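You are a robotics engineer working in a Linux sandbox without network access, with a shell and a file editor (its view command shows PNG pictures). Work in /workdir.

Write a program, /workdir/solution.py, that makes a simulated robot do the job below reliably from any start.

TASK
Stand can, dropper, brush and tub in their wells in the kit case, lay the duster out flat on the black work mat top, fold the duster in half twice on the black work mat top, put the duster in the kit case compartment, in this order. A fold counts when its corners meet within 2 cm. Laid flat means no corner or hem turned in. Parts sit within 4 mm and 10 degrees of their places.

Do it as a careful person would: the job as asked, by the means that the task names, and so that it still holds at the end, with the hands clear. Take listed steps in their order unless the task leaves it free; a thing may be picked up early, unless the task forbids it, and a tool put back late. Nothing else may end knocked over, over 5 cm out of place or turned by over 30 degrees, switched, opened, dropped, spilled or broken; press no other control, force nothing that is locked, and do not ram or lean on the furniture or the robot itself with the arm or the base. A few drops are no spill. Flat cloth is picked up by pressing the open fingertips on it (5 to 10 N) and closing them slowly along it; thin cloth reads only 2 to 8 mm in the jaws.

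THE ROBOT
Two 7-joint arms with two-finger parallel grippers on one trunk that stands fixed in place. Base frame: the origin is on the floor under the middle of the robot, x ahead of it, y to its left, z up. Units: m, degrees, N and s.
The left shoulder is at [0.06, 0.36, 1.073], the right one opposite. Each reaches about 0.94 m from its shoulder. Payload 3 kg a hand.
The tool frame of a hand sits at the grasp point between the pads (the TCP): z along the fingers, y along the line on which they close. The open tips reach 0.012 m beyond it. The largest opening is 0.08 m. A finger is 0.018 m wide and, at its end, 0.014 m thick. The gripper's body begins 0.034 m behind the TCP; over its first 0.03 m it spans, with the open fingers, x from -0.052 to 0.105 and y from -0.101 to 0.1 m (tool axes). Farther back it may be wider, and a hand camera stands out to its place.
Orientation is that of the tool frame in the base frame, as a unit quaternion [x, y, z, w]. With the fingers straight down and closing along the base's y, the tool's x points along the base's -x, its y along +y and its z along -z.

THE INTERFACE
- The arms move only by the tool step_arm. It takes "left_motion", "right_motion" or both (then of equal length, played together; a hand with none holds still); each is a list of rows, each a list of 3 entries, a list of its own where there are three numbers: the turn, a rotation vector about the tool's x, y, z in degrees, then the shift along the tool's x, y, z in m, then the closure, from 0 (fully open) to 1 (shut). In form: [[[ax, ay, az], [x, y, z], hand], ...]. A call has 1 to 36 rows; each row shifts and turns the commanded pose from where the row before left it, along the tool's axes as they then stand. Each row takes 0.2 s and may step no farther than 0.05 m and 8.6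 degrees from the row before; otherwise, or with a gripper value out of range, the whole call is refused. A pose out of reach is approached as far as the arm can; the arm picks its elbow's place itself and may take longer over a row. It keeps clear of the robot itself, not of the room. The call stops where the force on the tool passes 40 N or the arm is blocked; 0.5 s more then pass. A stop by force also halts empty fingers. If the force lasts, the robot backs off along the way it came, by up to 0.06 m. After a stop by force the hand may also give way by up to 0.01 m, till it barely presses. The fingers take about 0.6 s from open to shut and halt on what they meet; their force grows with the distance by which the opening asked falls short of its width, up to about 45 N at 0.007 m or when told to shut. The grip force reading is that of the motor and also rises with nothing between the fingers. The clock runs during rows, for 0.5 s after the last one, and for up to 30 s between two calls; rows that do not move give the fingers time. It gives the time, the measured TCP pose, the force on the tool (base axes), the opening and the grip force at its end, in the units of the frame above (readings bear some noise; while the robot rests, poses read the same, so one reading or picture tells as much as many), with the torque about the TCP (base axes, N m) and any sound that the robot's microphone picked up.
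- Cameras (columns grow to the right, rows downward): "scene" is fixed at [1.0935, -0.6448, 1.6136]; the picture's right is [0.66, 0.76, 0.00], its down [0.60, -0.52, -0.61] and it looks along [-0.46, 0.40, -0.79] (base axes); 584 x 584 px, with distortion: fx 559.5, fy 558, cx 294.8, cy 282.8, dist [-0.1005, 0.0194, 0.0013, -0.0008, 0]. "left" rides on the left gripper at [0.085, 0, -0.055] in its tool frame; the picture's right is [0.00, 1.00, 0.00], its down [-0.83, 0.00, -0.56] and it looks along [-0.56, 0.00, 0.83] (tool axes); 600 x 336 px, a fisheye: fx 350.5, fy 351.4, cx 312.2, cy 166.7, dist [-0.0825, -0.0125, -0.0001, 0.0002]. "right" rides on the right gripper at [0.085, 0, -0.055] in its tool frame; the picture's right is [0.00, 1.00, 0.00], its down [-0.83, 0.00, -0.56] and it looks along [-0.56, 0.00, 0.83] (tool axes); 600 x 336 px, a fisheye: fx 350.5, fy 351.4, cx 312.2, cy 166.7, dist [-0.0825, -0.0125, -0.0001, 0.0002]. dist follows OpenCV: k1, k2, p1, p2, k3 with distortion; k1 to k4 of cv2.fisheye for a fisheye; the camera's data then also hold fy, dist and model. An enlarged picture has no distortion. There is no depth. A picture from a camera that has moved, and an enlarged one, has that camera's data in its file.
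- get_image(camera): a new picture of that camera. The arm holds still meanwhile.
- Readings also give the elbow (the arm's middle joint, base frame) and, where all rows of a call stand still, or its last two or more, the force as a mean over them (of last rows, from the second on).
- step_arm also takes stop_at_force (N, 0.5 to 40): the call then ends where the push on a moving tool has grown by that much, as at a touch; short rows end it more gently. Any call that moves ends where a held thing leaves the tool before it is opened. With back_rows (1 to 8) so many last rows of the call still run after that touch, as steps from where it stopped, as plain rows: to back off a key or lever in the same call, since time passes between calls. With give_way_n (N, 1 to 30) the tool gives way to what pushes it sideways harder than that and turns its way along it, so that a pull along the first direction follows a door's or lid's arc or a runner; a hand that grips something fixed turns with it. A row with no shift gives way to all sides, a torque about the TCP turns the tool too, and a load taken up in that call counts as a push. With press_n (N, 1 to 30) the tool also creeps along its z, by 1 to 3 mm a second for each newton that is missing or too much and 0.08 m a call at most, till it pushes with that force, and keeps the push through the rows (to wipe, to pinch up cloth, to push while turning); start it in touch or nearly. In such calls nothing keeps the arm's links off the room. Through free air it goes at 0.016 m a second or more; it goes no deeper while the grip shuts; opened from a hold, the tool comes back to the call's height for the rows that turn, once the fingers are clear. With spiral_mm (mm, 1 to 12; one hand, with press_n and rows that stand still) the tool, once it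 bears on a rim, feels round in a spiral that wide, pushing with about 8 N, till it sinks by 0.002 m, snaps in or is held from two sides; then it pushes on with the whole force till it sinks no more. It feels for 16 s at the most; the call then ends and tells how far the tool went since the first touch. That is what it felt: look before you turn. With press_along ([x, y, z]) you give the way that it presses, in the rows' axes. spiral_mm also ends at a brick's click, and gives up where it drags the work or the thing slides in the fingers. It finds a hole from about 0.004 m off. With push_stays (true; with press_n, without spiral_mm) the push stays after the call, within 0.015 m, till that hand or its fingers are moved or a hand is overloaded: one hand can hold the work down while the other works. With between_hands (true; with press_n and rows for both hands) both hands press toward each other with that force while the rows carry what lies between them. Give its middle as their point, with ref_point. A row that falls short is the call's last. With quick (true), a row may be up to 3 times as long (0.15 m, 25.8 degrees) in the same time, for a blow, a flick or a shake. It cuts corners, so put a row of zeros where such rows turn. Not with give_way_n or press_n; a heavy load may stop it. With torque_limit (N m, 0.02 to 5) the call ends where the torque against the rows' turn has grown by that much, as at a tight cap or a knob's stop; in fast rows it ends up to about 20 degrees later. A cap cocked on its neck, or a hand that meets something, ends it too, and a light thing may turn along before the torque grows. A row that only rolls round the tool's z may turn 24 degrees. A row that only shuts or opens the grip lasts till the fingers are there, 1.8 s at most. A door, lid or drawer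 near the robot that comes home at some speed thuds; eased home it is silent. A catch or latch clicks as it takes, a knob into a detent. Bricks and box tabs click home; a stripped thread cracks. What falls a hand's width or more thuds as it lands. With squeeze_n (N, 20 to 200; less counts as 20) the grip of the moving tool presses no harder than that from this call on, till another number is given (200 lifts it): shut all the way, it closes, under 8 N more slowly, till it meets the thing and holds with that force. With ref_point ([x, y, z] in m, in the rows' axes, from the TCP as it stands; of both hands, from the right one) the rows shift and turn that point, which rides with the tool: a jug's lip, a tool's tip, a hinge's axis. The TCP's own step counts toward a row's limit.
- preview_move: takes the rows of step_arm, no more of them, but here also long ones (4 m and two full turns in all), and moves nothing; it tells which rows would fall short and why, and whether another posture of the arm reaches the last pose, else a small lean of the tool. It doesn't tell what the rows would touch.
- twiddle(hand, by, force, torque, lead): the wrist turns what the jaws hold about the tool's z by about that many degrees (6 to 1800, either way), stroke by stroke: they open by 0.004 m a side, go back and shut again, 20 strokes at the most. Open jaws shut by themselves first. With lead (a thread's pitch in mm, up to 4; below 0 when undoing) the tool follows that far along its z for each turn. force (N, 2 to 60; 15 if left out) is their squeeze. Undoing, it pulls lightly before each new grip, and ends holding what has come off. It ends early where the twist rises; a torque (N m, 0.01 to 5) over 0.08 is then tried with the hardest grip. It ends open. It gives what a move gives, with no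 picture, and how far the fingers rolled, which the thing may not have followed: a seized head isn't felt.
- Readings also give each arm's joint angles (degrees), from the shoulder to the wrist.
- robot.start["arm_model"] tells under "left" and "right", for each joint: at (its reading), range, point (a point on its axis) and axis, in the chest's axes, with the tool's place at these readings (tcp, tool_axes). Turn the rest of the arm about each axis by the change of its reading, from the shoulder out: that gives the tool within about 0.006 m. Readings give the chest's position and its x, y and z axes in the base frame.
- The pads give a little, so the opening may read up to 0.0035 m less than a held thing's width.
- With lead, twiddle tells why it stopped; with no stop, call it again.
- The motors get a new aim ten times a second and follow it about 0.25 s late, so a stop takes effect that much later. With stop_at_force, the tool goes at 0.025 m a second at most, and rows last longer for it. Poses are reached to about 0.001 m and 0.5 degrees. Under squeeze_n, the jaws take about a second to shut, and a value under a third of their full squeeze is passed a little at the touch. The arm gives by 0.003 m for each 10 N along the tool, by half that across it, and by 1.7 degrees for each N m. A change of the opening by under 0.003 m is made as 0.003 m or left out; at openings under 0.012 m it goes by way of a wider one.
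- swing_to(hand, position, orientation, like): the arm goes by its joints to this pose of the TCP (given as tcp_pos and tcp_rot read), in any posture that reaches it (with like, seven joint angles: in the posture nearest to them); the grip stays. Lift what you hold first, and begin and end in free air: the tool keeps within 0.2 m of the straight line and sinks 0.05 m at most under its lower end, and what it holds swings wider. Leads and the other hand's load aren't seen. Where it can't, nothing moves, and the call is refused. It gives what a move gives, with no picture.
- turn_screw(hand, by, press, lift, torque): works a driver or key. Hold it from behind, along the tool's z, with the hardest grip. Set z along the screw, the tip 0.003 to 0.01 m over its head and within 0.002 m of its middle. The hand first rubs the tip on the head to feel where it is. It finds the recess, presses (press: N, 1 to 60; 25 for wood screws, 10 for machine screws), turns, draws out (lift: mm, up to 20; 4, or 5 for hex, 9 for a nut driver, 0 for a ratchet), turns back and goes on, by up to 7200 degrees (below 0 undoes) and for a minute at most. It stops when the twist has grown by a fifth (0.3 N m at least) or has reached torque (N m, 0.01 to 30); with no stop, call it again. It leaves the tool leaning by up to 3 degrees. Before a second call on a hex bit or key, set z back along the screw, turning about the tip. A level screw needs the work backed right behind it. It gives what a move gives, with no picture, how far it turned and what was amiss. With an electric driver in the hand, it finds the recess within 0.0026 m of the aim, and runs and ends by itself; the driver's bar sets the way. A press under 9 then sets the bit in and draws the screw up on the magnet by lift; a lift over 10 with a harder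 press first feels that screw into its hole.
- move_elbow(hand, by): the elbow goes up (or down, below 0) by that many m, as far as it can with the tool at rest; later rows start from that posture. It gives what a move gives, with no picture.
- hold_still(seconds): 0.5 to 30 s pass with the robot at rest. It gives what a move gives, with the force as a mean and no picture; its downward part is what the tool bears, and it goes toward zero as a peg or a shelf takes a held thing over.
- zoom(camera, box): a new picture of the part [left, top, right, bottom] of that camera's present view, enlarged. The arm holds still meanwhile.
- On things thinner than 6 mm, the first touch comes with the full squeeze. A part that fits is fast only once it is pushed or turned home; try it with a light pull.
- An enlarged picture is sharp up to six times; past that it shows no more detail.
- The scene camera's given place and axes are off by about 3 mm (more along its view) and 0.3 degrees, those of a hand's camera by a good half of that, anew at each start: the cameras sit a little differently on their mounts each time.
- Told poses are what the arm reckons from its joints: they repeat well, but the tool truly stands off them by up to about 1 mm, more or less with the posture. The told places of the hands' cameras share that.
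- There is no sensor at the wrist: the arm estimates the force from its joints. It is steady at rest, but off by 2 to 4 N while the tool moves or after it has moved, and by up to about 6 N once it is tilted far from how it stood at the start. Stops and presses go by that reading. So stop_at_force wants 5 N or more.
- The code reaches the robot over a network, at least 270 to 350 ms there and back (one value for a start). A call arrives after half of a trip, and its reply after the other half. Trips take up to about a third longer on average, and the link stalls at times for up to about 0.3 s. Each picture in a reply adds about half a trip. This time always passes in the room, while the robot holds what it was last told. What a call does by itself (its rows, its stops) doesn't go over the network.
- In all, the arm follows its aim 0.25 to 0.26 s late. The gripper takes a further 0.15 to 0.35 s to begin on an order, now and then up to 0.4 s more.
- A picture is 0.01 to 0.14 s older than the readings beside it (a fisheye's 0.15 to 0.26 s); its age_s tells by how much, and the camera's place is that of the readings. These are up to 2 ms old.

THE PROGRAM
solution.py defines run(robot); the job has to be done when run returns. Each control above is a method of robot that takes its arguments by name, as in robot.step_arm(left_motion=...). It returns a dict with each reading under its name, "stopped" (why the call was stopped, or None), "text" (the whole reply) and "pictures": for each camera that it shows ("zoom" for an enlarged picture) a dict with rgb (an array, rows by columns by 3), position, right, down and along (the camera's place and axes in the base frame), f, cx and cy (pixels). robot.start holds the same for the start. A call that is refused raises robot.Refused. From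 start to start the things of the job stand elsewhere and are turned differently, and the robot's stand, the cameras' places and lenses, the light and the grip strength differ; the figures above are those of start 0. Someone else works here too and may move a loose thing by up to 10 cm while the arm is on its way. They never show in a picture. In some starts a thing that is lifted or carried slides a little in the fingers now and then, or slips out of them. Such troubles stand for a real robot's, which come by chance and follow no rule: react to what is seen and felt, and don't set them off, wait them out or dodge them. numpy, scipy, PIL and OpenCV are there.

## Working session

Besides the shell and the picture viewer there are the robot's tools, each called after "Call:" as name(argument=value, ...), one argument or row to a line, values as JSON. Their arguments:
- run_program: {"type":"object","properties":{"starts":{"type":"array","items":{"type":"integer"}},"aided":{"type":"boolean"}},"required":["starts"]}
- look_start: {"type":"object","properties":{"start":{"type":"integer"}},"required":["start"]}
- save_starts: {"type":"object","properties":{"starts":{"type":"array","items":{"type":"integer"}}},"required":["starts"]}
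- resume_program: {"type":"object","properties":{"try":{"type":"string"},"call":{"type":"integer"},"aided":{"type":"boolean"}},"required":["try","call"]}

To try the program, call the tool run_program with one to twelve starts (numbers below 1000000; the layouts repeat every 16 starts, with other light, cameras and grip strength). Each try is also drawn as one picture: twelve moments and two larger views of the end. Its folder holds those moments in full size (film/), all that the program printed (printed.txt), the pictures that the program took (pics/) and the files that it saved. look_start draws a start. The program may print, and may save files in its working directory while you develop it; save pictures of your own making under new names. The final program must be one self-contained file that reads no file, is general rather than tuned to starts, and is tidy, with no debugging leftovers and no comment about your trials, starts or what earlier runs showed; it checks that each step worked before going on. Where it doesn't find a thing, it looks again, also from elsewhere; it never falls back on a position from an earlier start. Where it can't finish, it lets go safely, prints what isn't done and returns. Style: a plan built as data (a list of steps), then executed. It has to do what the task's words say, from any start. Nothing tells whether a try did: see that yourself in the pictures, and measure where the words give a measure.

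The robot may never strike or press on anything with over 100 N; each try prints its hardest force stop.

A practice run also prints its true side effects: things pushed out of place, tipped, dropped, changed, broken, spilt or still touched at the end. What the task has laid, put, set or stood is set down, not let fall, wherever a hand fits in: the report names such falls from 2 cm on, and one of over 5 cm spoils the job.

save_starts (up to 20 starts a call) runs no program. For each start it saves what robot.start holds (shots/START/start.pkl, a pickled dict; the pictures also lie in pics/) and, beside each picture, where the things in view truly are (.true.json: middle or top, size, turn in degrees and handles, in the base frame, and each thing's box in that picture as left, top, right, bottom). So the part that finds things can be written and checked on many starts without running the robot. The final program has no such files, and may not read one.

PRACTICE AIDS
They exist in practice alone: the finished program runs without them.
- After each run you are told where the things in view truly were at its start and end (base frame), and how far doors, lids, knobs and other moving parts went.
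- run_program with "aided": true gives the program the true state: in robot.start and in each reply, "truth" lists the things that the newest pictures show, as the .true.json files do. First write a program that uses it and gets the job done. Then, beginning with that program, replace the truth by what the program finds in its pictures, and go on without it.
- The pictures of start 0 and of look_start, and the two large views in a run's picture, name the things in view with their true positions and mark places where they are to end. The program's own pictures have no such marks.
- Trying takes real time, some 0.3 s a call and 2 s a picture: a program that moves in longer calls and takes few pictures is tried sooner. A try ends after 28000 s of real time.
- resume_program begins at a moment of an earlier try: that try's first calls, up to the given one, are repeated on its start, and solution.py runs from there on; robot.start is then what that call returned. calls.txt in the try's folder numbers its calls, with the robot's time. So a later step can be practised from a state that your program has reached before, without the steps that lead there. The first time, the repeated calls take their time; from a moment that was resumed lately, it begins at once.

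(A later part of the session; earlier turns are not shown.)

```bash
cd /workdir; cat src/00_head.py src/10_view.py src/25_outline.py src/30_arms.py
```

```text
"""Pack the cleaning kit: stand four parts in their wells, spread the duster, fold it twice and stow it."""
from collections import Counter
from collections.abc import Callable
from dataclasses import dataclass, replace
from functools import partial

import cv2
import numpy as np
from scipy import ndimage
from scipy.optimize import least_squares
from scipy.spatial import cKDTree
from scipy.spatial.transform import Rotation

UP = np.array([0.0, 0.0, 1.0])

# ---------------------------------------------------------------- what the things are like (m)

TABLE_Z = 0.740
MAT_Z = 0.742
MAT_SIDE = 0.34
BENCH = ((0.45, -0.85), (1.15, 0.45))       # the stretch of table within the arms' range

# The case's frame: origin in the middle of the row of wells, x away from the compartment.
CASE_FLOOR_Z, CASE_BLOCK_Z, CASE_RIM_Z = 0.744, 0.7695, 0.774
CASE_OUTLINE = ((-0.217, -0.103), (0.039, 0.103))
CASE_BLOCK = ((-0.035, -0.099), (0.035, 0.099))
CASE_COMPARTMENT = ((-0.212, -0.099), (-0.036, 0.099))


@dataclass(frozen=True)
class Part:
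    """A round part. Heights count from its foot."""
    name: str
    rings: tuple        # (height, radius) at each corner of its outline and each change of colour
    bands: tuple        # (from, to, colour)
    grip_height: float
    grip_width: float
    well_y: float
    well_radius: float

    @property
    def height(self):
        return self.rings[-1][0]

    @property
    def radius(self):
        return max(r for _, r in self.rings)

    def radius_at(self, height):
        return np.interp(height, *zip(*self.rings))


CAN = Part(
    "can", rings=((.002, .0179), (.0243, .0178), (.0588, .0178), (.0833, .0182), (.106, .0183), (.108, .0171)),
    bands=((.005, .021, "red"), (.027, .056, "label"), (.062, .104, "red")),
    grip_height=0.094, grip_width=0.037, well_y=0.0715, well_radius=0.0194)
DROPPER = Part(
    "dropper", rings=((.002, .0101), (.0129, .0100), (.031, .0101), (.043, .0102), (.046, .0102), (.0505, .0069),
                      (.0593, .007), (.0626, .0029), (.074, .0015)),
    bands=((.004, .011, "leaf"), (.015, .029, "label"), (.033, .041, "leaf"), (.045, .048, "label"),
           (.053, .061, "leaf")),
    grip_height=0.050, grip_width=0.020, well_y=0.0265, well_radius=0.0114)
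BRUSH = Part(
    "brush", rings=((0, .014), (.031, .0139), (.048, .0116), (.057, .0118), (.083, .0145), (.090, .010)),
    bands=((.004, .044, "wood"), (.061, .088, "black")),
    grip_height=0.079, grip_width=0.028, well_y=-0.0145, well_radius=0.0149)
TUB = Part(
    "tub", rings=((0, .0227), (.018, .0226), (.0458, .0227), (.065, .0235), (.0766, .0236)),
    bands=((.003, .015, "blue"), (.021, .043, "label"), (.049, .062, "blue"), (.067, .075, "label")),
    grip_height=0.066, grip_width=0.047, well_y=-0.0685, well_radius=0.0244)
PARTS = (CAN, DROPPER, BRUSH, TUB)


# ---------------------------------------------------------------- pictures

class View:
    """A picture with its camera. `mount` corrects the camera's seat: a turn, then a shift, in its own axes."""

    def __init__(self, picture, mount=None):
        self.picture = picture
        self.rgb = picture["rgb"].astype(np.float32)
        self.focal = np.array([picture["f"], picture.get("fy", picture["f"])], float)
        self.middle = np.array([picture["cx"], picture["cy"]], float)
        self.dist = picture.get("dist")
        self.fisheye = picture.get("model") == "fisheye"
        self.seat(mount)

    def seat(self, mount):
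        told = np.array([self.picture[k] for k in ("right", "down", "along")], float).T
        self.axes, self.origin = told, np.array(self.picture["position"], float)
        if mount is not None:
            self.axes = told @ Rotation.from_rotvec(mount[:3]).as_matrix()
            self.origin = self.origin + told @ mount[3:]

    def project(self, points):
        """Pixels of points (..., 3); far outside the picture for what the lens cannot see."""
        local = (np.asarray(points, float) - self.origin) @ self.axes
        flat = local[..., :2] / np.maximum(local[..., 2:], 1e-6)
        r2 = (flat ** 2).sum(-1, keepdims=True)
        k = self.dist
        if k is not None and self.fisheye:
            r = np.sqrt(r2) + 1e-12
            t = np.arctan(r)
            flat = flat * t * np.polyval([k[3], k[2], k[1], k[0], 1], t * t) / r
        elif k is not None:
            tangential = np.array([k[3], k[2]])
            flat = flat * (np.polyval([k[4], k[1], k[0], 1], r2) + 2 * (flat @ tangential)[..., None]) + r2 * tangential
        return np.where(r2 < (6.0 if self.fisheye else 2.0), self.middle + self.focal * flat, -1e4)

    def shows(self, points, border=1):
        pixels = self.project(points)
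        return ((pixels >= border) & (pixels <= np.array(self.rgb.shape[1::-1]) - 1 - border)).all(-1)

    def sample(self, points, image=None):
        """The picture (or a map of its size) at points; zero outside."""
        image = self.rgb if image is None else image
        pixels = self.project(points).astype(np.float32)
        listed = pixels.reshape(-1, 2)
        padded = np.resize(listed, (-(-len(listed) // 512), 512, 2))
        values = cv2.remap(image, padded, None, cv2.INTER_LINEAR)
        return values.reshape(-1, *image.shape[2:])[:len(listed)].reshape(pixels.shape[:-1] + image.shape[2:])


def grid(low, high, step, z):
    """Points of a level plane; the first index runs along x, the second along y."""
    x, y = np.meshgrid(*(np.arange(a, b, step) for a, b in zip(low, high)), indexing="ij")
    return np.stack([x, y, np.full_like(x, z)], -1)


def heading(degrees):
    return np.array([np.cos(np.radians(degrees)), np.sin(np.radians(degrees)), 0.0])


def bearing(v):
    return np.degrees(np.arctan2(v[1], v[0]))


def unit(v):
    return v / max(np.linalg.norm(v), 1e-12)


def ramp(x, low, high):
    return np.clip((x - low) / (high - low), 0.0, 1.0)


# ---------------------------------------------------------------- the duster

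DUSTER_SIDE = 0.268
CLOTH_Z = 0.745


class Outline:
    """The duster seen from above: its rim, counter-clockwise, in steps of a millimetre."""

    def __init__(self, rim):
        self.rim = rim
        flat = rim[:, :2].astype(np.float32)
        moments = cv2.moments(flat)
        self.middle = np.array([moments["m10"] / moments["m00"], moments["m01"] / moments["m00"], CLOTH_Z])
        self.share = moments["m00"] / DUSTER_SIDE ** 2        # of the whole duster's area
        self.hull = np.sort(cv2.convexHull(flat, returnPoints=False).ravel())

    def corner_indices(self):
        """The four points of the rim that span the largest quadrilateral."""
        x, y = self.rim[self.hull, :2].T
        spans = ((x[None, :, None] - x[:, None, None]) * (y - y[:, None, None])
                 - (y[None, :, None] - y[:, None, None]) * (x - x[:, None, None]))
        a, c = np.unravel_index(np.ptp(spans, axis=2).argmax(), spans.shape[:2])
        return np.sort(self.hull[[a, c, spans[a, c].argmin(), spans[a, c].argmax()]])

    def corners(self, forward=0.0):
        """Near left, near right, far right and far left, for one who faces along a heading."""
        corners = self.rim[self.corner_indices()]
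        ways = np.array([heading(forward + a) for a in (135, 225, 315, 45)])
        return max((np.roll(corners, k, 0) for k in range(4)), key=lambda turned: (turned * ways).sum())

    def beside(self, point, millimetres):
        """The point of the rim that far on from another."""
        return self.rim[(np.linalg.norm(self.rim - point, axis=1).argmin() + millimetres) % len(self.rim)]

    def bluntest_corner(self):
        """The largest of the corners' angles."""
        arms = [[unit(self.beside(corner, k) - corner) for k in (-22, 22)] for corner in self.corners()]
        return np.degrees(np.arccos(min(a @ b for a, b in arms)))

    def has_sides(self, short, long):
        """Whether two sides lie within one range of lengths and two within another."""
        corners = self.corners()
        sides = np.sort(np.linalg.norm(corners - np.roll(corners, 1, 0), axis=1))
        return all(low < side < high for side, (low, high) in zip(sides, (short, short, long, long)))


def find_duster(view, around, reach, step=0.001):
    """The outline of the largest yellow patch near a place, or None."""
    plane = grid(around[:2] - reach, around[:2] + reach, step, CLOTH_Z)
    mask = (view.sample(plane, colour_map(view, "yellow")) > 0.5).astype(np.uint8)
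    mask = cv2.morphologyEx(mask, cv2.MORPH_CLOSE, np.ones((3, 3), np.uint8))
    patch = max(cv2.findContours(mask, cv2.RETR_EXTERNAL, cv2.CHAIN_APPROX_NONE)[0], key=cv2.contourArea, default=None)
    if patch is None or cv2.contourArea(patch) * step ** 2 < 0.08 * DUSTER_SIDE ** 2:
        return None
    rim = ndimage.gaussian_filter1d(plane[patch[:, 0, 1], patch[:, 0, 0]], 1.0, axis=0, mode="wrap")
    along = np.cumsum(np.linalg.norm(rim - np.roll(rim, 1, 0), axis=1))
    return Outline(np.stack([np.interp(np.arange(0, along[-1], 0.001), along, v, period=along[-1]) for v in rim.T], -1))


# ---------------------------------------------------------------- the arms

class Trouble(Exception):
    """A step did not go as planned."""


DOWN = Rotation.from_quat([0, 1, 0, 0])
FULL_OPENING = 0.08
SHOULDERS = {"left": np.array([0.06, 0.36, 1.073]), "right": np.array([0.06, -0.36, 1.073])}
LENS = np.array([0.085, 0.0, -0.055])       # a hand camera's place in the tool frame


@dataclass(frozen=True, eq=False)
class Pose:
    """A hand's pose. At yaw 0 the jaws close along y; `lean` tilts the fingers toward +x and +y (degrees)."""
    at: np.ndarray
    yaw: float
    lean: tuple = (0.0, 0.0)
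    opening: float = 0.0

    @property
    def turn(self):
        tilt = Rotation.from_rotvec(np.cross([*self.lean[:2], 0.0], UP), degrees=True)
        return tilt * Rotation.from_euler("z", self.yaw, degrees=True) * DOWN

    @property
    def pointing(self):
        return self.turn.apply(UP)

    def turned_to(self, turn):
        """This pose with another orientation, its yaw counted on from the present one."""
        pointing = turn.apply(UP)
        lean = unit(pointing[:2]) * np.degrees(np.arccos(np.clip(-pointing[2], -1, 1)))
        extra = (turn.inv() * replace(self, lean=lean).turn).as_rotvec(degrees=True)[2]
        return replace(self, yaw=self.yaw + extra, lean=lean)

    def tipped(self, old, new):
        """This pose turned the shortest way that takes one direction to another."""
        return self.turned_to(Rotation.align_vectors([new], [old])[0] * self.turn)

    def shifted(self, by):
        return replace(self, at=self.at + np.asarray(by, float))

    def raised_to(self, z):
        return replace(self, at=np.r_[self.at[:2], z])

    def opened(self, opening):
        return replace(self, opening=opening)

    def toward(self, other, share):
        def mix(a, b):
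            return np.add(a, share * np.subtract(b, a))
        return Pose(mix(self.at, other.at), mix(self.yaw, other.yaw), mix(self.lean[:2], other.lean[:2]),
                    mix(self.opening, other.opening))

    def degrees_to(self, other):
        return np.linalg.norm([other.yaw - self.yaw, *np.subtract(other.lean[:2], self.lean[:2])])


def looking_at(target, distance, yaw, lean=(0.0, 0.0), opening=FULL_OPENING):
    """The pose whose camera has a target at that distance, in the part of its picture free of the fingers."""
    pose = Pose(np.asarray(target, float), yaw, lean, opening)
    sight = np.array([-np.sin(np.radians(28)), 0.0, np.cos(np.radians(28))])
    return pose.shifted(-pose.turn.apply(LENS + distance * sight))


def reach_left(hand, pose):
    """How much farther the arm could stretch at a pose."""
    pointing = pose.pointing
    to_shoulder = SHOULDERS[hand] - (pose.at - 0.207 * pointing)
    along = to_shoulder @ pointing
    return 0.708 - np.hypot(along, np.linalg.norm(to_shoulder - along * pointing) - 0.088)


class Arms:
    """Moves the hands through poses and keeps their last readings."""

    def __init__(self, robot):
        self.robot = robot
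        self.pose = {hand: Pose(np.zeros(3), 0.0, opening=robot.start[hand + "_width"]) for hand in SHOULDERS}
        self.read(robot.start)

    def read(self, reply):
        self.reply = reply
        for hand, pose in self.pose.items():
            pose = pose.turned_to(Rotation.from_quat(reply[hand + "_tcp_rot"]))
            self.pose[hand] = replace(pose, at=np.array(reply[hand + "_tcp_pos"], float))

    def width(self, hand):
        return self.reply[hand + "_width"]

    def rows(self, hand, poses):
        rows = []
        for a, b in zip([self.pose[hand], *poses], poses):
            back = a.turn.inv()
            rows.append([(back * b.turn).as_rotvec(degrees=True).tolist(), back.apply(b.at - a.at).tolist(),
                         float(np.clip(1 - b.opening / FULL_OPENING, 0, 1))])
        return rows

    def between(self, ways, step, degrees):
        """Fill in poses so that no row is longer than `step` or turns more than `degrees`."""
        filled = {hand: [self.pose[hand]] for hand in ways}
        for goals in zip(*ways.values()):
            legs = [(poses[-1], goal) for poses, goal in zip(filled.values(), goals)]
            count = int(max(max(np.linalg.norm(b.at - a.at) / step, a.degrees_to(b) / degrees) for a, b in legs)) + 1
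            for poses, (a, b) in zip(filled.values(), legs):
                poses += [a.toward(b, (k + 1) / count) for k in range(count)]
        return {hand: poses[1:] for hand, poses in filled.items()}

    def play(self, ways, step=0.04, **options):
        """Lead each hand through its list of poses; tells why the motion was stopped, if it was."""
        filled = self.between(ways, step, 7.5)
        for first in range(0, len(next(iter(filled.values()))), 36):
            batch = {hand: poses[first:first + 36] for hand, poses in filled.items()}
            reply = self.robot.step_arm(**{hand + "_motion": self.rows(hand, poses) for hand, poses in batch.items()},
                                        **options)
            self.pose.update({hand: poses[-1] for hand, poses in batch.items()})
            self.read(reply)
            if reply["stopped"]:
                return reply["stopped"]
            for hand, poses in batch.items():
                if "press_n" not in options and np.linalg.norm(self.pose[hand].at - poses[-1].at) > 0.014:
                    return f"the {hand} arm fell short"
        return None

    def move(self, ways, step=0.04, **options):
        """As `play`, where nothing should stop the hands."""
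        stopped = self.play(ways, step, **options)
        if stopped:
            raise Trouble(stopped)

    def can_follow(self, hand, poses):
        rows = self.rows(hand, self.between({hand: poses}, 1.0, 45)[hand])
        return not any("fall short" in key for key in self.robot.preview_move(**{hand + "_motion": rows}))


class Eyes:
    """Takes pictures, with each camera's seat as far as it is known."""

    def __init__(self, robot, arms):
        self.robot, self.arms = robot, arms
        self.first = robot.start["pictures"]
        self.first_pose = dict(arms.pose)
        self.mount = {camera: None for camera in self.first}

    def look(self, camera):
        return View(self.robot.get_image(camera=camera)["pictures"][camera], self.mount[camera])

    def lens(self, camera):
        """The camera as it stands now, without a new picture."""
        picture = dict(self.first[camera])
        if camera in SHOULDERS:
            then, now = self.first_pose[camera], self.arms.pose[camera]
            turn = now.turn * then.turn.inv()
            picture.update({axis: turn.apply(picture[axis]) for axis in ("right", "down", "along")},
                           position=now.at + turn.apply(picture["position"] - then.at))
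        return View(picture)

    def zoom(self, camera, target, radius):
        """An enlarged picture of what lies within a radius of a target."""
        lens = self.lens(camera)
        size = np.array(lens.rgb.shape[1::-1])
        half = min(lens.focal[0] * radius / np.linalg.norm(target - lens.origin), size.min() / 2)
        middle = np.clip(lens.project(target), half, size - half)
        box = [int(v) for v in (*(middle - half), *(middle + half))]
        return View(self.robot.zoom(camera=camera, box=box)["pictures"]["zoom"], self.mount[camera])


# ---------------------------------------------------------------- keeping clear

def hand_boxes(opening):
    """The hand, with the space between its jaws, as boxes (low corner, high corner) in the tool frame."""
    boxes = [((-.022, -.102, -.060), (.022, .102, -.034)), ((-.032, -.102, -.126), (.032, .102, -.060)),
             ((-.052, -.022, -.110), (0.0, .022, -.050)), ((.073, -.016, -.090), (.114, .016, -.046)),
             ((.030, -.012, -.110), (.090, .012, -.070)), ((-.050, -.050, -.250), (.050, .050, -.110))]
    for back, front, thickness in ((-.005, .012, .016), (-.020, -.005, .021), (-.034, -.020, .026)):
        outer = opening / 2 + thickness
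        boxes.append(((-.0105, -outer, back), (.0105, outer, front)))
    return np.array(boxes)


def clearance(pose, points):
    """The gap between the hand and the nearest of the points, or the table."""
    boxes, turn = hand_boxes(pose.opening), pose.turn.as_matrix()
    middles, halves = boxes.mean(1), (boxes[:, 1] - boxes[:, 0]) / 2
    gap = pose.at[2] + (middles @ turn[2] - halves @ np.abs(turn[2])).min() - MAT_Z
    local = (points[np.linalg.norm(points - pose.at, axis=1) < 0.2] - pose.at) @ turn
    outside = np.abs(local[:, None] - middles) - halves
    return (np.linalg.norm(np.maximum(outside, 0), axis=-1) + np.minimum(outside.max(-1), 0)).min(initial=gap)


def part_skin(part, foot, axis=UP):
    """Points all over a part."""
    across = unit(np.cross(axis, [0.3, 0.5, 0.8]))
    spokes = Rotation.from_rotvec(np.outer(np.arange(0, 360, 30), axis), degrees=True).apply(across)
    heights = np.linspace(0, part.height, 11)[:, None, None]
    return np.r_[(foot + heights * axis + part.radius_at(heights) * spokes).reshape(-1, 3), [foot + part.height * axis]]


def case_skin(case):
    """Points all over the rim of the case and its block of wells."""
    cells = grid(CASE_OUTLINE[0], np.add(CASE_OUTLINE[1], 0.003), 0.00645, 0).reshape(-1, 3)[:, :2]
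    rim, block = cells[~within(cells, CASE_OUTLINE, 0.005)], cells[within(cells, CASE_BLOCK)][::2]
    return np.r_[case.to_base(*rim.T, CASE_RIM_Z), case.to_base(*block.T, CASE_BLOCK_Z)]
```

```bash
cd /workdir; cat src/50_cloth.py src/80_plan.py
```

```text
# ---------------------------------------------------------------- handling cloth

GAP = 0.04              # the width of cloth that a pinch gathers
TOUCH_Z = 0.7575        # the TCP's height with the fingertips on cloth that lies on the mat
YAWS = {"left": (-250, 90), "right": (-130, 200)}
LEEWAY = 60             # the degrees by which a hand may lean to reach farther
NOWHERE = dict.fromkeys(SHOULDERS, np.zeros(3))


def in_reach(hand, pose, leeway=LEEWAY):
    """The pose leaned away from the shoulder, about its fingertips, till the arm reaches it."""
    tips = pose.at + 0.012 * pose.pointing
    away = unit((tips - SHOULDERS[hand])[:2])
    for extra in range(0, leeway + 1, 2):
        leaned = replace(pose, lean=np.add(pose.lean[:2], extra * away))
        leaned = replace(leaned, at=tips - 0.012 * leaned.pointing)
        if reach_left(hand, leaned) >= 0.012:
            break
    return leaned


def drawn_in(way, leeway=LEEWAY):
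    """A list of {hand: pose}, moved toward the robot as far as the arms need."""
    for by in np.arange(0, 0.08, 0.004):
        moved = [{hand: pose.shifted(by * heading(160)) for hand, pose in poses.items()} for poses in way]
        if min(reach_left(hand, in_reach(hand, pose, leeway)) for poses in moved for hand, pose in poses.items()) >= 0.006:
            break
    return moved


def nip(hand, point, across, yaw, gap=GAP, lean=(0.0, 0.0), z=TOUCH_Z, leeway=LEEWAY):
    """The pose with the open fingertips on the cloth round a point, closing along a heading, at about that yaw."""
    yaw = min((y for y in across + 90 + 180 * np.arange(-4, 4) if YAWS[hand][0] < y < YAWS[hand][1]),
              key=lambda y: abs(y - yaw))
    pose = Pose(np.r_[point[:2], z - 0.012], yaw, lean, gap)
    pose = in_reach(hand, pose.shifted(-0.012 * pose.pointing), leeway)
    return pose.shifted(0.009 * abs(pose.turn.as_matrix()[2, 0]) * UP)


def steep_drape(length, drag):
    """Stations (how far before its end, how far above) of a way that sets hanging cloth down on its lower edge."""
    arc = ((length + 0.014, length + 0.022), (length + 0.012, length), (0.62 * length + 0.004, 0.7 * length),
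           (0.27 * length + 0.004, 0.37 * length), (0, 0.08 * length), (-drag, 0))
    return [(back + drag, up) for back, up in arc]


def trailing_drape(length):
    """Stations of a way that first trails the lower edges over the mat, so that none of several layers tucks in."""
    return [(length + 0.075, length + 0.02), (length + 0.04, length - 0.022), (length - 0.01, length - 0.022),
            (0.52 * length, 0.5 * length), (0.012, 0.08 * length), (0, 0)]


class Hands:
    """Pinches, drapes and lets go of cloth with one hand or both."""

    def __init__(self, arms):
        self.arms = arms
        self.nips = {}          # how each hand was to be set on the cloth
        self.outward = NOWHERE  # the side of the finger that slid, where only one did
        self.held = {}          # the pose at which each hand pinched
        self.leeway = LEEWAY

    def go(self, poses, step=0.025):
        """Lead the hands through a list of {hand: pose}."""
        self.arms.move({hand: [in_reach(hand, at[hand], self.leeway) for at in poses] for hand in poses[0]}, step)

    def hover(self, nips):
        """Bring the open hands over their nips, each from its own side."""
        now, middle = self.arms.pose, np.mean([pose.at for pose in nips.values()], 0)
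        apart = {hand: pose.raised_to(TRAVEL_Z).shifted(0.04 * unit(pose.at - middle)) for hand, pose in nips.items()}
        self.go([{hand: now[hand].raised_to(max(now[hand].at[2], TRAVEL_Z)) for hand in nips},
                 {hand: in_reach(hand, pose) for hand, pose in apart.items()},
                 {hand: pose.shifted(0.06 * UP) for hand, pose in nips.items()},
                 {hand: pose.shifted(0.022 * UP) for hand, pose in nips.items()}], step=0.045)

    def press(self, ways, force):
        """Follow poses with the fingertips pressed down."""
        self.arms.play(ways, press_n=force, press_along=self.arms.pose[min(ways)].turn.inv().apply(-UP).tolist())

    def touch(self, nips, leeway=LEEWAY):
        """Set the fingertips down on the cloth; returns the poses reached."""
        self.leeway = leeway
        self.hover(nips)
        self.arms.play({hand: [pose] for hand, pose in nips.items()}, step=0.006, stop_at_force=7)
        return {hand: self.arms.pose[hand].opened(pose.opening) for hand, pose in nips.items()}

    def rise(self, hands):
        self.arms.play({hand: [self.arms.pose[hand].shifted(rise * UP) for rise in (0.02, 0.1)] for hand in hands})

    def tug(self, nips, ways):
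        """Draw the cloth over the mat under the shut fingertips."""
        self.press({hand: [pose.shifted(ways[hand] * share) for share in (0, 0, 0, 0, *np.linspace(0.125, 1, 8))]
                    for hand, pose in self.touch(nips).items()}, 4)
        self.rise(nips)

    def pinch(self, nips, outward=NOWHERE, thinnest=0.001, thickest=FULL_OPENING, leeway=LEEWAY):
        """Press the fingertips on the cloth and close them slowly; with `outward`, only the outer finger slides."""
        arms = self.arms
        self.held, self.nips, self.outward = self.touch(nips, leeway), nips, outward
        steps = int(max(pose.opening - 0.008 for pose in nips.values()) / 0.0045)
        self.press({hand: [pose.opened(w).shifted(outward[hand] * (w - pose.opening) / 2)
                           for w in [pose.opening] * 4 + [*np.linspace(pose.opening, 0.008, steps + 1)[1:], 0, 0, 0]]
                    for hand, pose in self.held.items()}, 7)
        for _ in range(4):
            ways = {hand: way for hand in nips if (way := self.regrip(hand, thickest))}
            if ways:
                arms.play(ways)
        self.held = {hand: arms.pose[hand].opened(0) for hand in nips}
        for hand in nips:
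            if not thinnest < arms.width(hand) <= thickest:
                raise Trouble(f"the {hand} hand has pinched {1000 * arms.width(hand):.1f} mm of cloth")

    def regrip(self, hand, thickest):
        """The poses that grip anew where the jaws have halted on a bunch and so hold loosely; else none."""
        pose, width = self.arms.pose[hand], self.arms.width(hand)
        if width > thickest:
            eased = pose.raised_to(self.nips[hand].at[2] + 0.003)
            return [eased.opened(w) for w in (0.016, 0.016, 0.016, 0.011, 0.006, 0, 0, 0)]
        if self.arms.reply[hand + "_gripper_force"] < 11:
            return [pose.opened(w) for w in [max(width + 0.002, 0.005)] * 3 + [0] * 5]
        return []

    def holds(self, hand):
        return self.arms.width(hand) > 0.001

    def check_hold(self):
        for hand in self.held:
            if not self.holds(hand):
                raise Trouble(f"the duster is not in the {hand} hand")

    def middle(self):
        return np.mean([pose.at for pose in self.held.values()], 0)

    def placed(self, point, z, turn=0.0, lean=np.zeros(3)):
        """The holding hands, as far apart as they pinched, with their middle at a point and a height."""
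        about = Rotation.from_euler("z", turn, degrees=True)
        return {hand: Pose(np.r_[point[:2], z] + about.apply((pose.at - self.middle()) * [1, 1, 0]), pose.yaw + turn,
                           (about.apply([*pose.lean[:2], 0]) + lean)[:2]) for hand, pose in self.held.items()}

    def carry(self, poses, step=0.025):
        self.go(poses, step)
        self.check_hold()

    def lift(self, *rises):
        start = self.middle()
        self.carry([self.placed(start, start[2] + rise) for rise in rises])

    def drape(self, stations, end, toward, turn, trail=0.0, step=0.018):
        """Lay hanging cloth down along a direction, with the fingers trailing by some degrees, up to an end point."""
        way = drawn_in([self.placed(end - toward * back, end[2] + up, turn, -trail * toward) for back, up in stations],
                       self.leeway)
        self.carry(way[:1])
        self.carry(way[1:], step)

    def release(self, outward=np.zeros(3), opening=0.03, sweep=0.0):
        """Open and rise; with `outward`, only the outer finger moves, and then the inner one sweeps the loop over."""
        ways = {}
        for hand in self.held:
            way = [self.arms.pose[hand].opened(w).shifted(outward * w / 2)
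                   for w in opening * np.array([0.25, 0.5, 0.75, 1, 1, 1])]
            ways[hand] = way + [way[-1].shifted(share * sweep * outward + rise * UP)
                                for share, rise in ((0.5, 0.006), (1, 0.012), (1, 0.03), (1, 0.1))]
        self.held = {}
        self.arms.play(ways)

    def unpinch(self, outward):
        """Let go by undoing the pinch: the fingertips stroke the gathered cloth flat."""
        arms, nips = self.arms, {hand: self.nips[hand] for hand in self.held}
        arms.play({hand: [arms.pose[hand].shifted(-0.008 * outward[hand]).raised_to(pose.at[2])]
                   for hand, pose in nips.items()}, step=0.005)
        ways = {}
        for hand, pose in nips.items():
            widest = pose.opening + (0.012 if outward[hand].any() else 0.003)
            ways[hand] = [arms.pose[hand].opened(w).shifted(outward[hand] * w / 2)
                          for w in [0, 0, 0, *np.linspace(0.008, widest, 10), widest]]
        self.press(ways, 4 if any(outward[hand].any() for hand in nips) else 6)
        self.held = {}
        self.rise(nips)


# ---------------------------------------------------------------- the plan

@dataclass(frozen=True, eq=False)
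class Step:
    name: str
    act: Callable           # does the step and looks at the outcome
    done: Callable          # tells, from what was last seen, whether the step is done
    recover: Callable       # makes things safe after the step has failed
    tries: int


def plan(bench):
    parts, duster = Parts(bench), Duster(bench)

    def stow_and_look_over():
        duster.stow()
        parts.check_wells()

    return [
        Step("find the mat and the case", bench.get_bearings, bench.has_bearings, bench.clear_hands, 3),
        *(Step(f"stand the {part.name} in its well", partial(parts.stand, part), partial(parts.is_seated, part),
               partial(parts.recover, part), 8) for part in PARTS),
        *(Step(name, act, partial(duster.has_got_to, stage), duster.recover, tries) for name, act, stage, tries in (
            ("open the duster out on the mat", duster.open_out, OPEN, 8),
            ("lay the duster flat", duster.lay_flat, FLAT, 8),
            ("fold the duster once", duster.fold_once, STRIP, 4),
            ("fold the duster again", duster.fold_again, SQUARE, 4),
            ("put the duster in the compartment", stow_and_look_over, STOWED, 4)))]


def execute(steps, mishaps):
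    """Do the first step that is not done, again and again, till none is left or one has had all its tries."""
    tried, failed = Counter(), None
    while step := failed or next((step for step in steps if not step.done()), None):
        try:
            if failed:
                failed = None
                step.recover()
            elif tried[step] < step.tries:
                step.act()
                if not step.done():
                    raise Trouble("it does not look right")
                tried[step] += 1
            else:
                return
        except mishaps as mishap:
            print(f"{step.name}: {mishap}")
            tried[step] += 1
            failed = step if tried[step] <= step.tries else None


def run(robot):
    bench = Bench(robot)
    steps = plan(bench)
    execute(steps, (Trouble, robot.Refused))
    bench.clear_hands()
    undone = [step.name for step in steps if not step.done()]
    print("not done: " + "; ".join(undone) if undone else "all done")
```

```bash
cd /workdir; cat src/60_duster.py
```

```text
# ---------------------------------------------------------------- spreading, folding and stowing the duster

RUMPLED, OPEN, FLAT, STRIP, SQUARE, STOWED = range(6)               # how far the duster has got
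ASIDE = Pose(np.array([0.52, 0.25, 0.98]), -90.0, opening=GAP)      # where the left hand waits
FOLD_HEADING = 160      # the first fold is laid down this way, so that both hands reach the second
STRIP_GAP = 0.06        # a pinch of two layers gathers this much
WHOLE, HALF = (0.255, 0.28), (0.108, 0.156)                         # the lengths of a spread and of a folded side


class Duster:
    """Spreads the duster on the mat, folds it and stows it."""

    def __init__(self, bench):
        self.bench, self.arms, self.eyes = bench, bench.arms, bench.eyes
        self.hands = Hands(bench.arms)
        self.outline = None
        self.stage = RUMPLED
        self.misses = 0         # pinches that failed since the duster last got on

    def has_got_to(self, stage):
        return self.stage >= stage

    def on_mat(self, x, y, z):
        """A point counted from the mat's middle, along the base's axes."""
        return np.r_[self.bench.mat.origin + [x, y], z]

    def lies_on_mat(self, points):
        return np.abs(self.bench.mat.from_base(points)).max() < MAT_SIDE / 2

    def looks(self, stage):
        """Whether the outline last seen fits a stage."""
        outline = self.outline
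        if stage == STOWED:
            return within(self.bench.case.from_base(outline.rim), CASE_COMPARTMENT, -0.004).all()
        if stage == SQUARE:
            return outline.share < 0.31
        if stage == STRIP:
            return 0.46 < outline.share < 0.56 and outline.has_sides(HALF, (0.24, 0.29))
        if stage == FLAT:
            return (outline.share > 0.97 and outline.has_sides(WHOLE, WHOLE) and outline.bluntest_corner() < 109
                    and self.lies_on_mat(outline.rim))
        return stage == RUMPLED or outline.share > 0.66 and self.lies_on_mat(outline.middle)

    def look(self, around, radius=0.2):
        """Look down on a place; tells whether the duster is there, all of it in view."""
        now = self.arms.pose
        above = {hand: pose.raised_to(max(pose.at[2], TRAVEL_Z)) for hand, pose in now.items()}
        aside = ASIDE.shifted([0, max(around[1] + 0.1, 0), 0])
        self.arms.move({"left": [above["left"], above["left"].toward(aside, 0.25), aside],
                        "right": [above["right"], above["right"],
                                  looking_at(around - [0.04, 0, 0], 2.5 * radius, 0, opening=GAP)]}, step=0.048)
        view = self.eyes.zoom("right", around, radius)
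        self.outline = find_duster(view, around, 1.3 * radius)
        return self.outline is not None and view.shows(self.outline.rim, border=4).all()

    def find(self, around=None):
        """Get the duster's outline where it is thought to be; else wherever a view of the whole bench shows it."""
        if around is not None and self.look(around):
            return
        for view in self.bench.overviews():
            rough = self.outline or find_duster(view, np.r_[np.mean(BENCH, 0), CLOTH_Z], 0.7, 0.003)
            if rough and (self.look(rough.middle) or self.outline and self.look(self.outline.middle, 0.24)):
                return
            self.outline = None
        raise Trouble("the duster is not to be seen")

    def judge(self, aim, around=None):
        """Look at the duster, on the mat unless told otherwise, and note how far it has got, up to an aim."""
        self.find(self.on_mat(0, 0, MAT_Z) if around is None else around)
        stage = next(filter(self.looks, range(aim, -1, -1)))
        self.stage, self.misses = stage, self.misses * (stage <= self.stage)

    def lift_from_dish(self):
        """Pinch the two near corners, clear of the dish's walls, and lift them till the duster hangs spread."""
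        corners = self.outline.corners()
        forward = bearing(corners[2] + corners[3] - corners[0] - corners[1])
        ahead, left = heading(forward), heading(forward + 90)
        depth = (self.outline.rim @ ahead).min() + 0.034 + 0.003 * self.misses
        self.hands.pinch({hand: nip(hand, corner + ahead * (depth - corner @ ahead) + inset * left, forward, yaw, gap,
                                    (0, 12), 0.762)
                          for hand, corner, inset, yaw, gap in (("left", corners[0], -0.012, -90, 0.026),
                                                                ("right", corners[1], 0.017, 90, 0.035))})
        start = self.hands.middle()
        self.hands.carry([self.hands.placed(start + 0.01 * ahead, start[2] + 0.06)], step=0.02)
        self.hands.held = {hand: Pose(start + [0, side * 0.116, 0], -90 * side) for hand, side in zip(SHOULDERS, (1, -1))}
        self.hands.carry([self.hands.placed(start - [0, 0.05, 0], 1.02)], step=0.035)

    def take_near_corners(self):
        """Pinch the near corners, close to their side edges. Returns the heading faced and how deep the pinches are."""
        corners = self.outline.corners()
        forward = bearing(corners[0] - corners[1]) - 90
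        ahead, left = heading(forward), heading(forward + 90)
        nips = {}
        for hand, corner, side in zip(SHOULDERS, corners, (1, -1)):
            edge = (self.outline.beside(corner, -40 * side) - corner) @ left
            point = corner + ahead * (0.010 + 0.004 * min(self.misses, 3) + GAP / 2) + left * (edge - side * 0.013)
            nips[hand] = nip(hand, point, forward, -side * 110)
        self.hands.pinch(nips, dict.fromkeys(SHOULDERS, -ahead))
        return forward, (self.hands.middle() - corners[:2].mean(0)) @ ahead

    def lay_away(self, turn=0.0):
        """Drape the hanging duster away from the robot, so that its free edge lies flat on the near side."""
        stations = ((-0.16, 1.03, 0), (-0.15, 0.995, 0), (-0.06, 0.91, 10), (0.02, 0.845, 20), (0.07, 0.795, 25))
        way = drawn_in([self.hands.placed(self.on_mat(x, 0.01, 0), z, turn, lean * heading(0)) for x, z, lean in stations])
        self.hands.carry(way[:1], step=0.035)
        self.hands.carry(way[1:])
        self.hands.release(opening=GAP)

    def open_out(self):
        """Lift the duster by its near corners, so that the rest falls open, and lay it on the mat."""
        self.find(self.outline and self.outline.middle)
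        if self.bench.mat.from_base(self.outline.middle)[1] > MAT_SIDE / 2:
            self.lift_from_dish()
            self.lay_away()
        else:
            forward, _ = self.take_near_corners()
            self.hands.lift(0.04, DUSTER_SIDE)
            self.lay_away(-forward)
        self.judge(OPEN)

    def pull_taut(self):
        """Draw the near corners back and apart, till the sides and the near edge have no slack."""
        corners = self.outline.corners()
        left = unit(corners[0] - corners[1])
        apart = np.clip(DUSTER_SIDE - np.linalg.norm(corners[0] - corners[1]), 0, 0.04) / 2 + 0.002
        back = np.cross(UP, left)
        nips, ways = {}, {}
        for hand, near, far, side in zip(SHOULDERS, corners, corners[::-1], (1, -1)):
            nips[hand] = nip(hand, near - 0.012 * back - 0.012 * side * left, bearing(back), -90 * side, 0)
            ways[hand] = back * (np.clip(DUSTER_SIDE - np.linalg.norm(near - far), 0, 0.03) + 0.008) + side * apart * left
        self.hands.tug(nips, ways)

    def lay_flat(self):
        """Take the near corners, drape the duster toward the robot and pull it taut."""
        forward, inset = self.take_near_corners()
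        length, toward = DUSTER_SIDE - inset, heading(180)
        self.hands.lift(0.04, length + 0.03)
        self.hands.drape(steep_drape(length, 0.008), self.on_mat(inset - 0.133, 0.012, 0.768), toward, -forward, step=0.022)
        self.hands.unpinch(dict.fromkeys(SHOULDERS, toward))
        self.judge(OPEN)
        for _ in range(2):
            if self.stage < FLAT and self.outline.share > 0.88:
                self.pull_taut()
                self.judge(FLAT)
        if self.stage < FLAT:
            self.stage = RUMPLED        # the far corners fall open when it is lifted next, the near ones the time after

    def fold_once(self):
        """Pinch both ends of the middle line, lift it till the halves hang together, and drape them."""
        corners = self.outline.corners()
        left, right = (corners[0] + corners[3]) / 2, (corners[1] + corners[2]) / 2
        line = bearing(left - right)
        self.hands.pinch({hand: nip(hand, end + 0.001 * heading(line - 90) - side * 0.02 * heading(line), line + 90, -90 * side)
                          for hand, end, side in zip(SHOULDERS, (left, right), (1, -1))})
        length, toward = (DUSTER_SIDE - GAP) / 2, heading(FOLD_HEADING)
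        self.hands.lift(0.04, length + 0.03)
        self.hands.drape(steep_drape(length, 0.012), self.on_mat(-0.045, 0.012, 0.761) + toward * (length - DUSTER_SIDE / 4),
                         toward, FOLD_HEADING - 90 - line, trail=12)
        self.hands.release(toward)
        self.judge(STRIP)

    def fold_again(self):
        """Fold the strip as the sheet was folded: the left hand at its closed edge, the right at the open one."""
        corners = self.outline.corners(FOLD_HEADING + 180)
        closed, opened = corners[:2].mean(0), corners[2:].mean(0)
        toward = unit(corners[2] - corners[3])
        across = np.cross(toward, UP)

        def leaning(hand, point, lean):
            return nip(hand, point, bearing(toward), bearing(across) - 90 - 90 * np.sign(lean), STRIP_GAP,
                       -lean * across[:2], TOUCH_Z + 0.001, leeway=0)

        for spare in range(12, -1, -2):     # the hands lean apart, to keep clear of each other, as far as the reach allows
            right = leaning("right", opened + 0.013 * across, -10 - spare)
            if reach_left("right", right) >= 0.012:
                break
        self.hands.pinch({"left": leaning("left", closed - 0.010 * across, 24), "right": right}, thickest=0.0055, leeway=spare)
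        length, turn = (DUSTER_SIDE - STRIP_GAP) / 2 + 0.005, -10
        toward = heading(bearing(toward) + turn)
        self.hands.lift(0.04, length + 0.03)
        self.hands.drape(trailing_drape(length), self.on_mat(-0.06, -0.09, 0.765), toward, turn, trail=20)
        self.hands.release(toward, 0.04, 0.015)
        self.judge(SQUARE)

    def stow(self):
        """Take the folded duster by its last fold and draw it, low, over the case's wall into the compartment."""
        case, rim, middle = self.bench.case, self.outline.rim, self.outline.middle
        corners = self.outline.corners(FOLD_HEADING - 90)
        out, along = heading(bearing(corners[0] - corners[1]) + 90), heading(case.yaw - 90)
        edge = middle + out * ((rim - middle) @ out)[np.abs(np.cross(rim - middle, out)[:, 2]) < 0.012].max()
        gap = 0.029 + 0.004 * self.misses       # a wider pinch would draw the upper half over the lower
        self.hands.pinch({"right": nip("right", edge - 0.009 * out, bearing(out), -30, gap, -8 * out[:2], TOUCH_Z + 0.002)},
                         {"right": out}, thinnest=0.0036)
        turn = (bearing(along) - bearing(out) + 180) % 360 - 180
        x, wall = np.mean(CASE_COMPARTMENT, 0)[0] + 0.004, CASE_OUTLINE[1][1]
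        stations = ((0.09, 0.78), (0.04, 0.795), (0, 0.80), (-0.08, 0.795), (-0.125, 0.778), (-0.158, 0.765))
        self.hands.carry([self.hands.placed(self.hands.middle() + 0.02 * out, 0.775)]
                         + [self.hands.placed(case.to_base(x, wall + y, 0), z, turn, 8 * along) for y, z in stations], step=0.014)
        self.hands.release(opening=0.022)
        self.judge(STOWED, case.to_base(x, 0, MAT_Z))

    def recover(self):
        """After a mishap: lay down what the hands still hold, and look how the duster lies."""
        arms, hands = self.arms, self.hands
        arms.read(arms.robot.hold_still(seconds=0.5))
        self.misses += 1
        height = max((arms.pose[hand].at[2] for hand in hands.held), default=0)
        if height > 0.82:
            hands.held = {hand: arms.pose[hand].opened(0) for hand in hands.held if hands.holds(hand)}
            if hands.held:
                self.lay_away()
        elif height > 0.775:
            hands.release()
        elif hands.held:
            hands.unpinch(hands.outward)
        self.judge(self.stage, self.outline and self.outline.middle)
```

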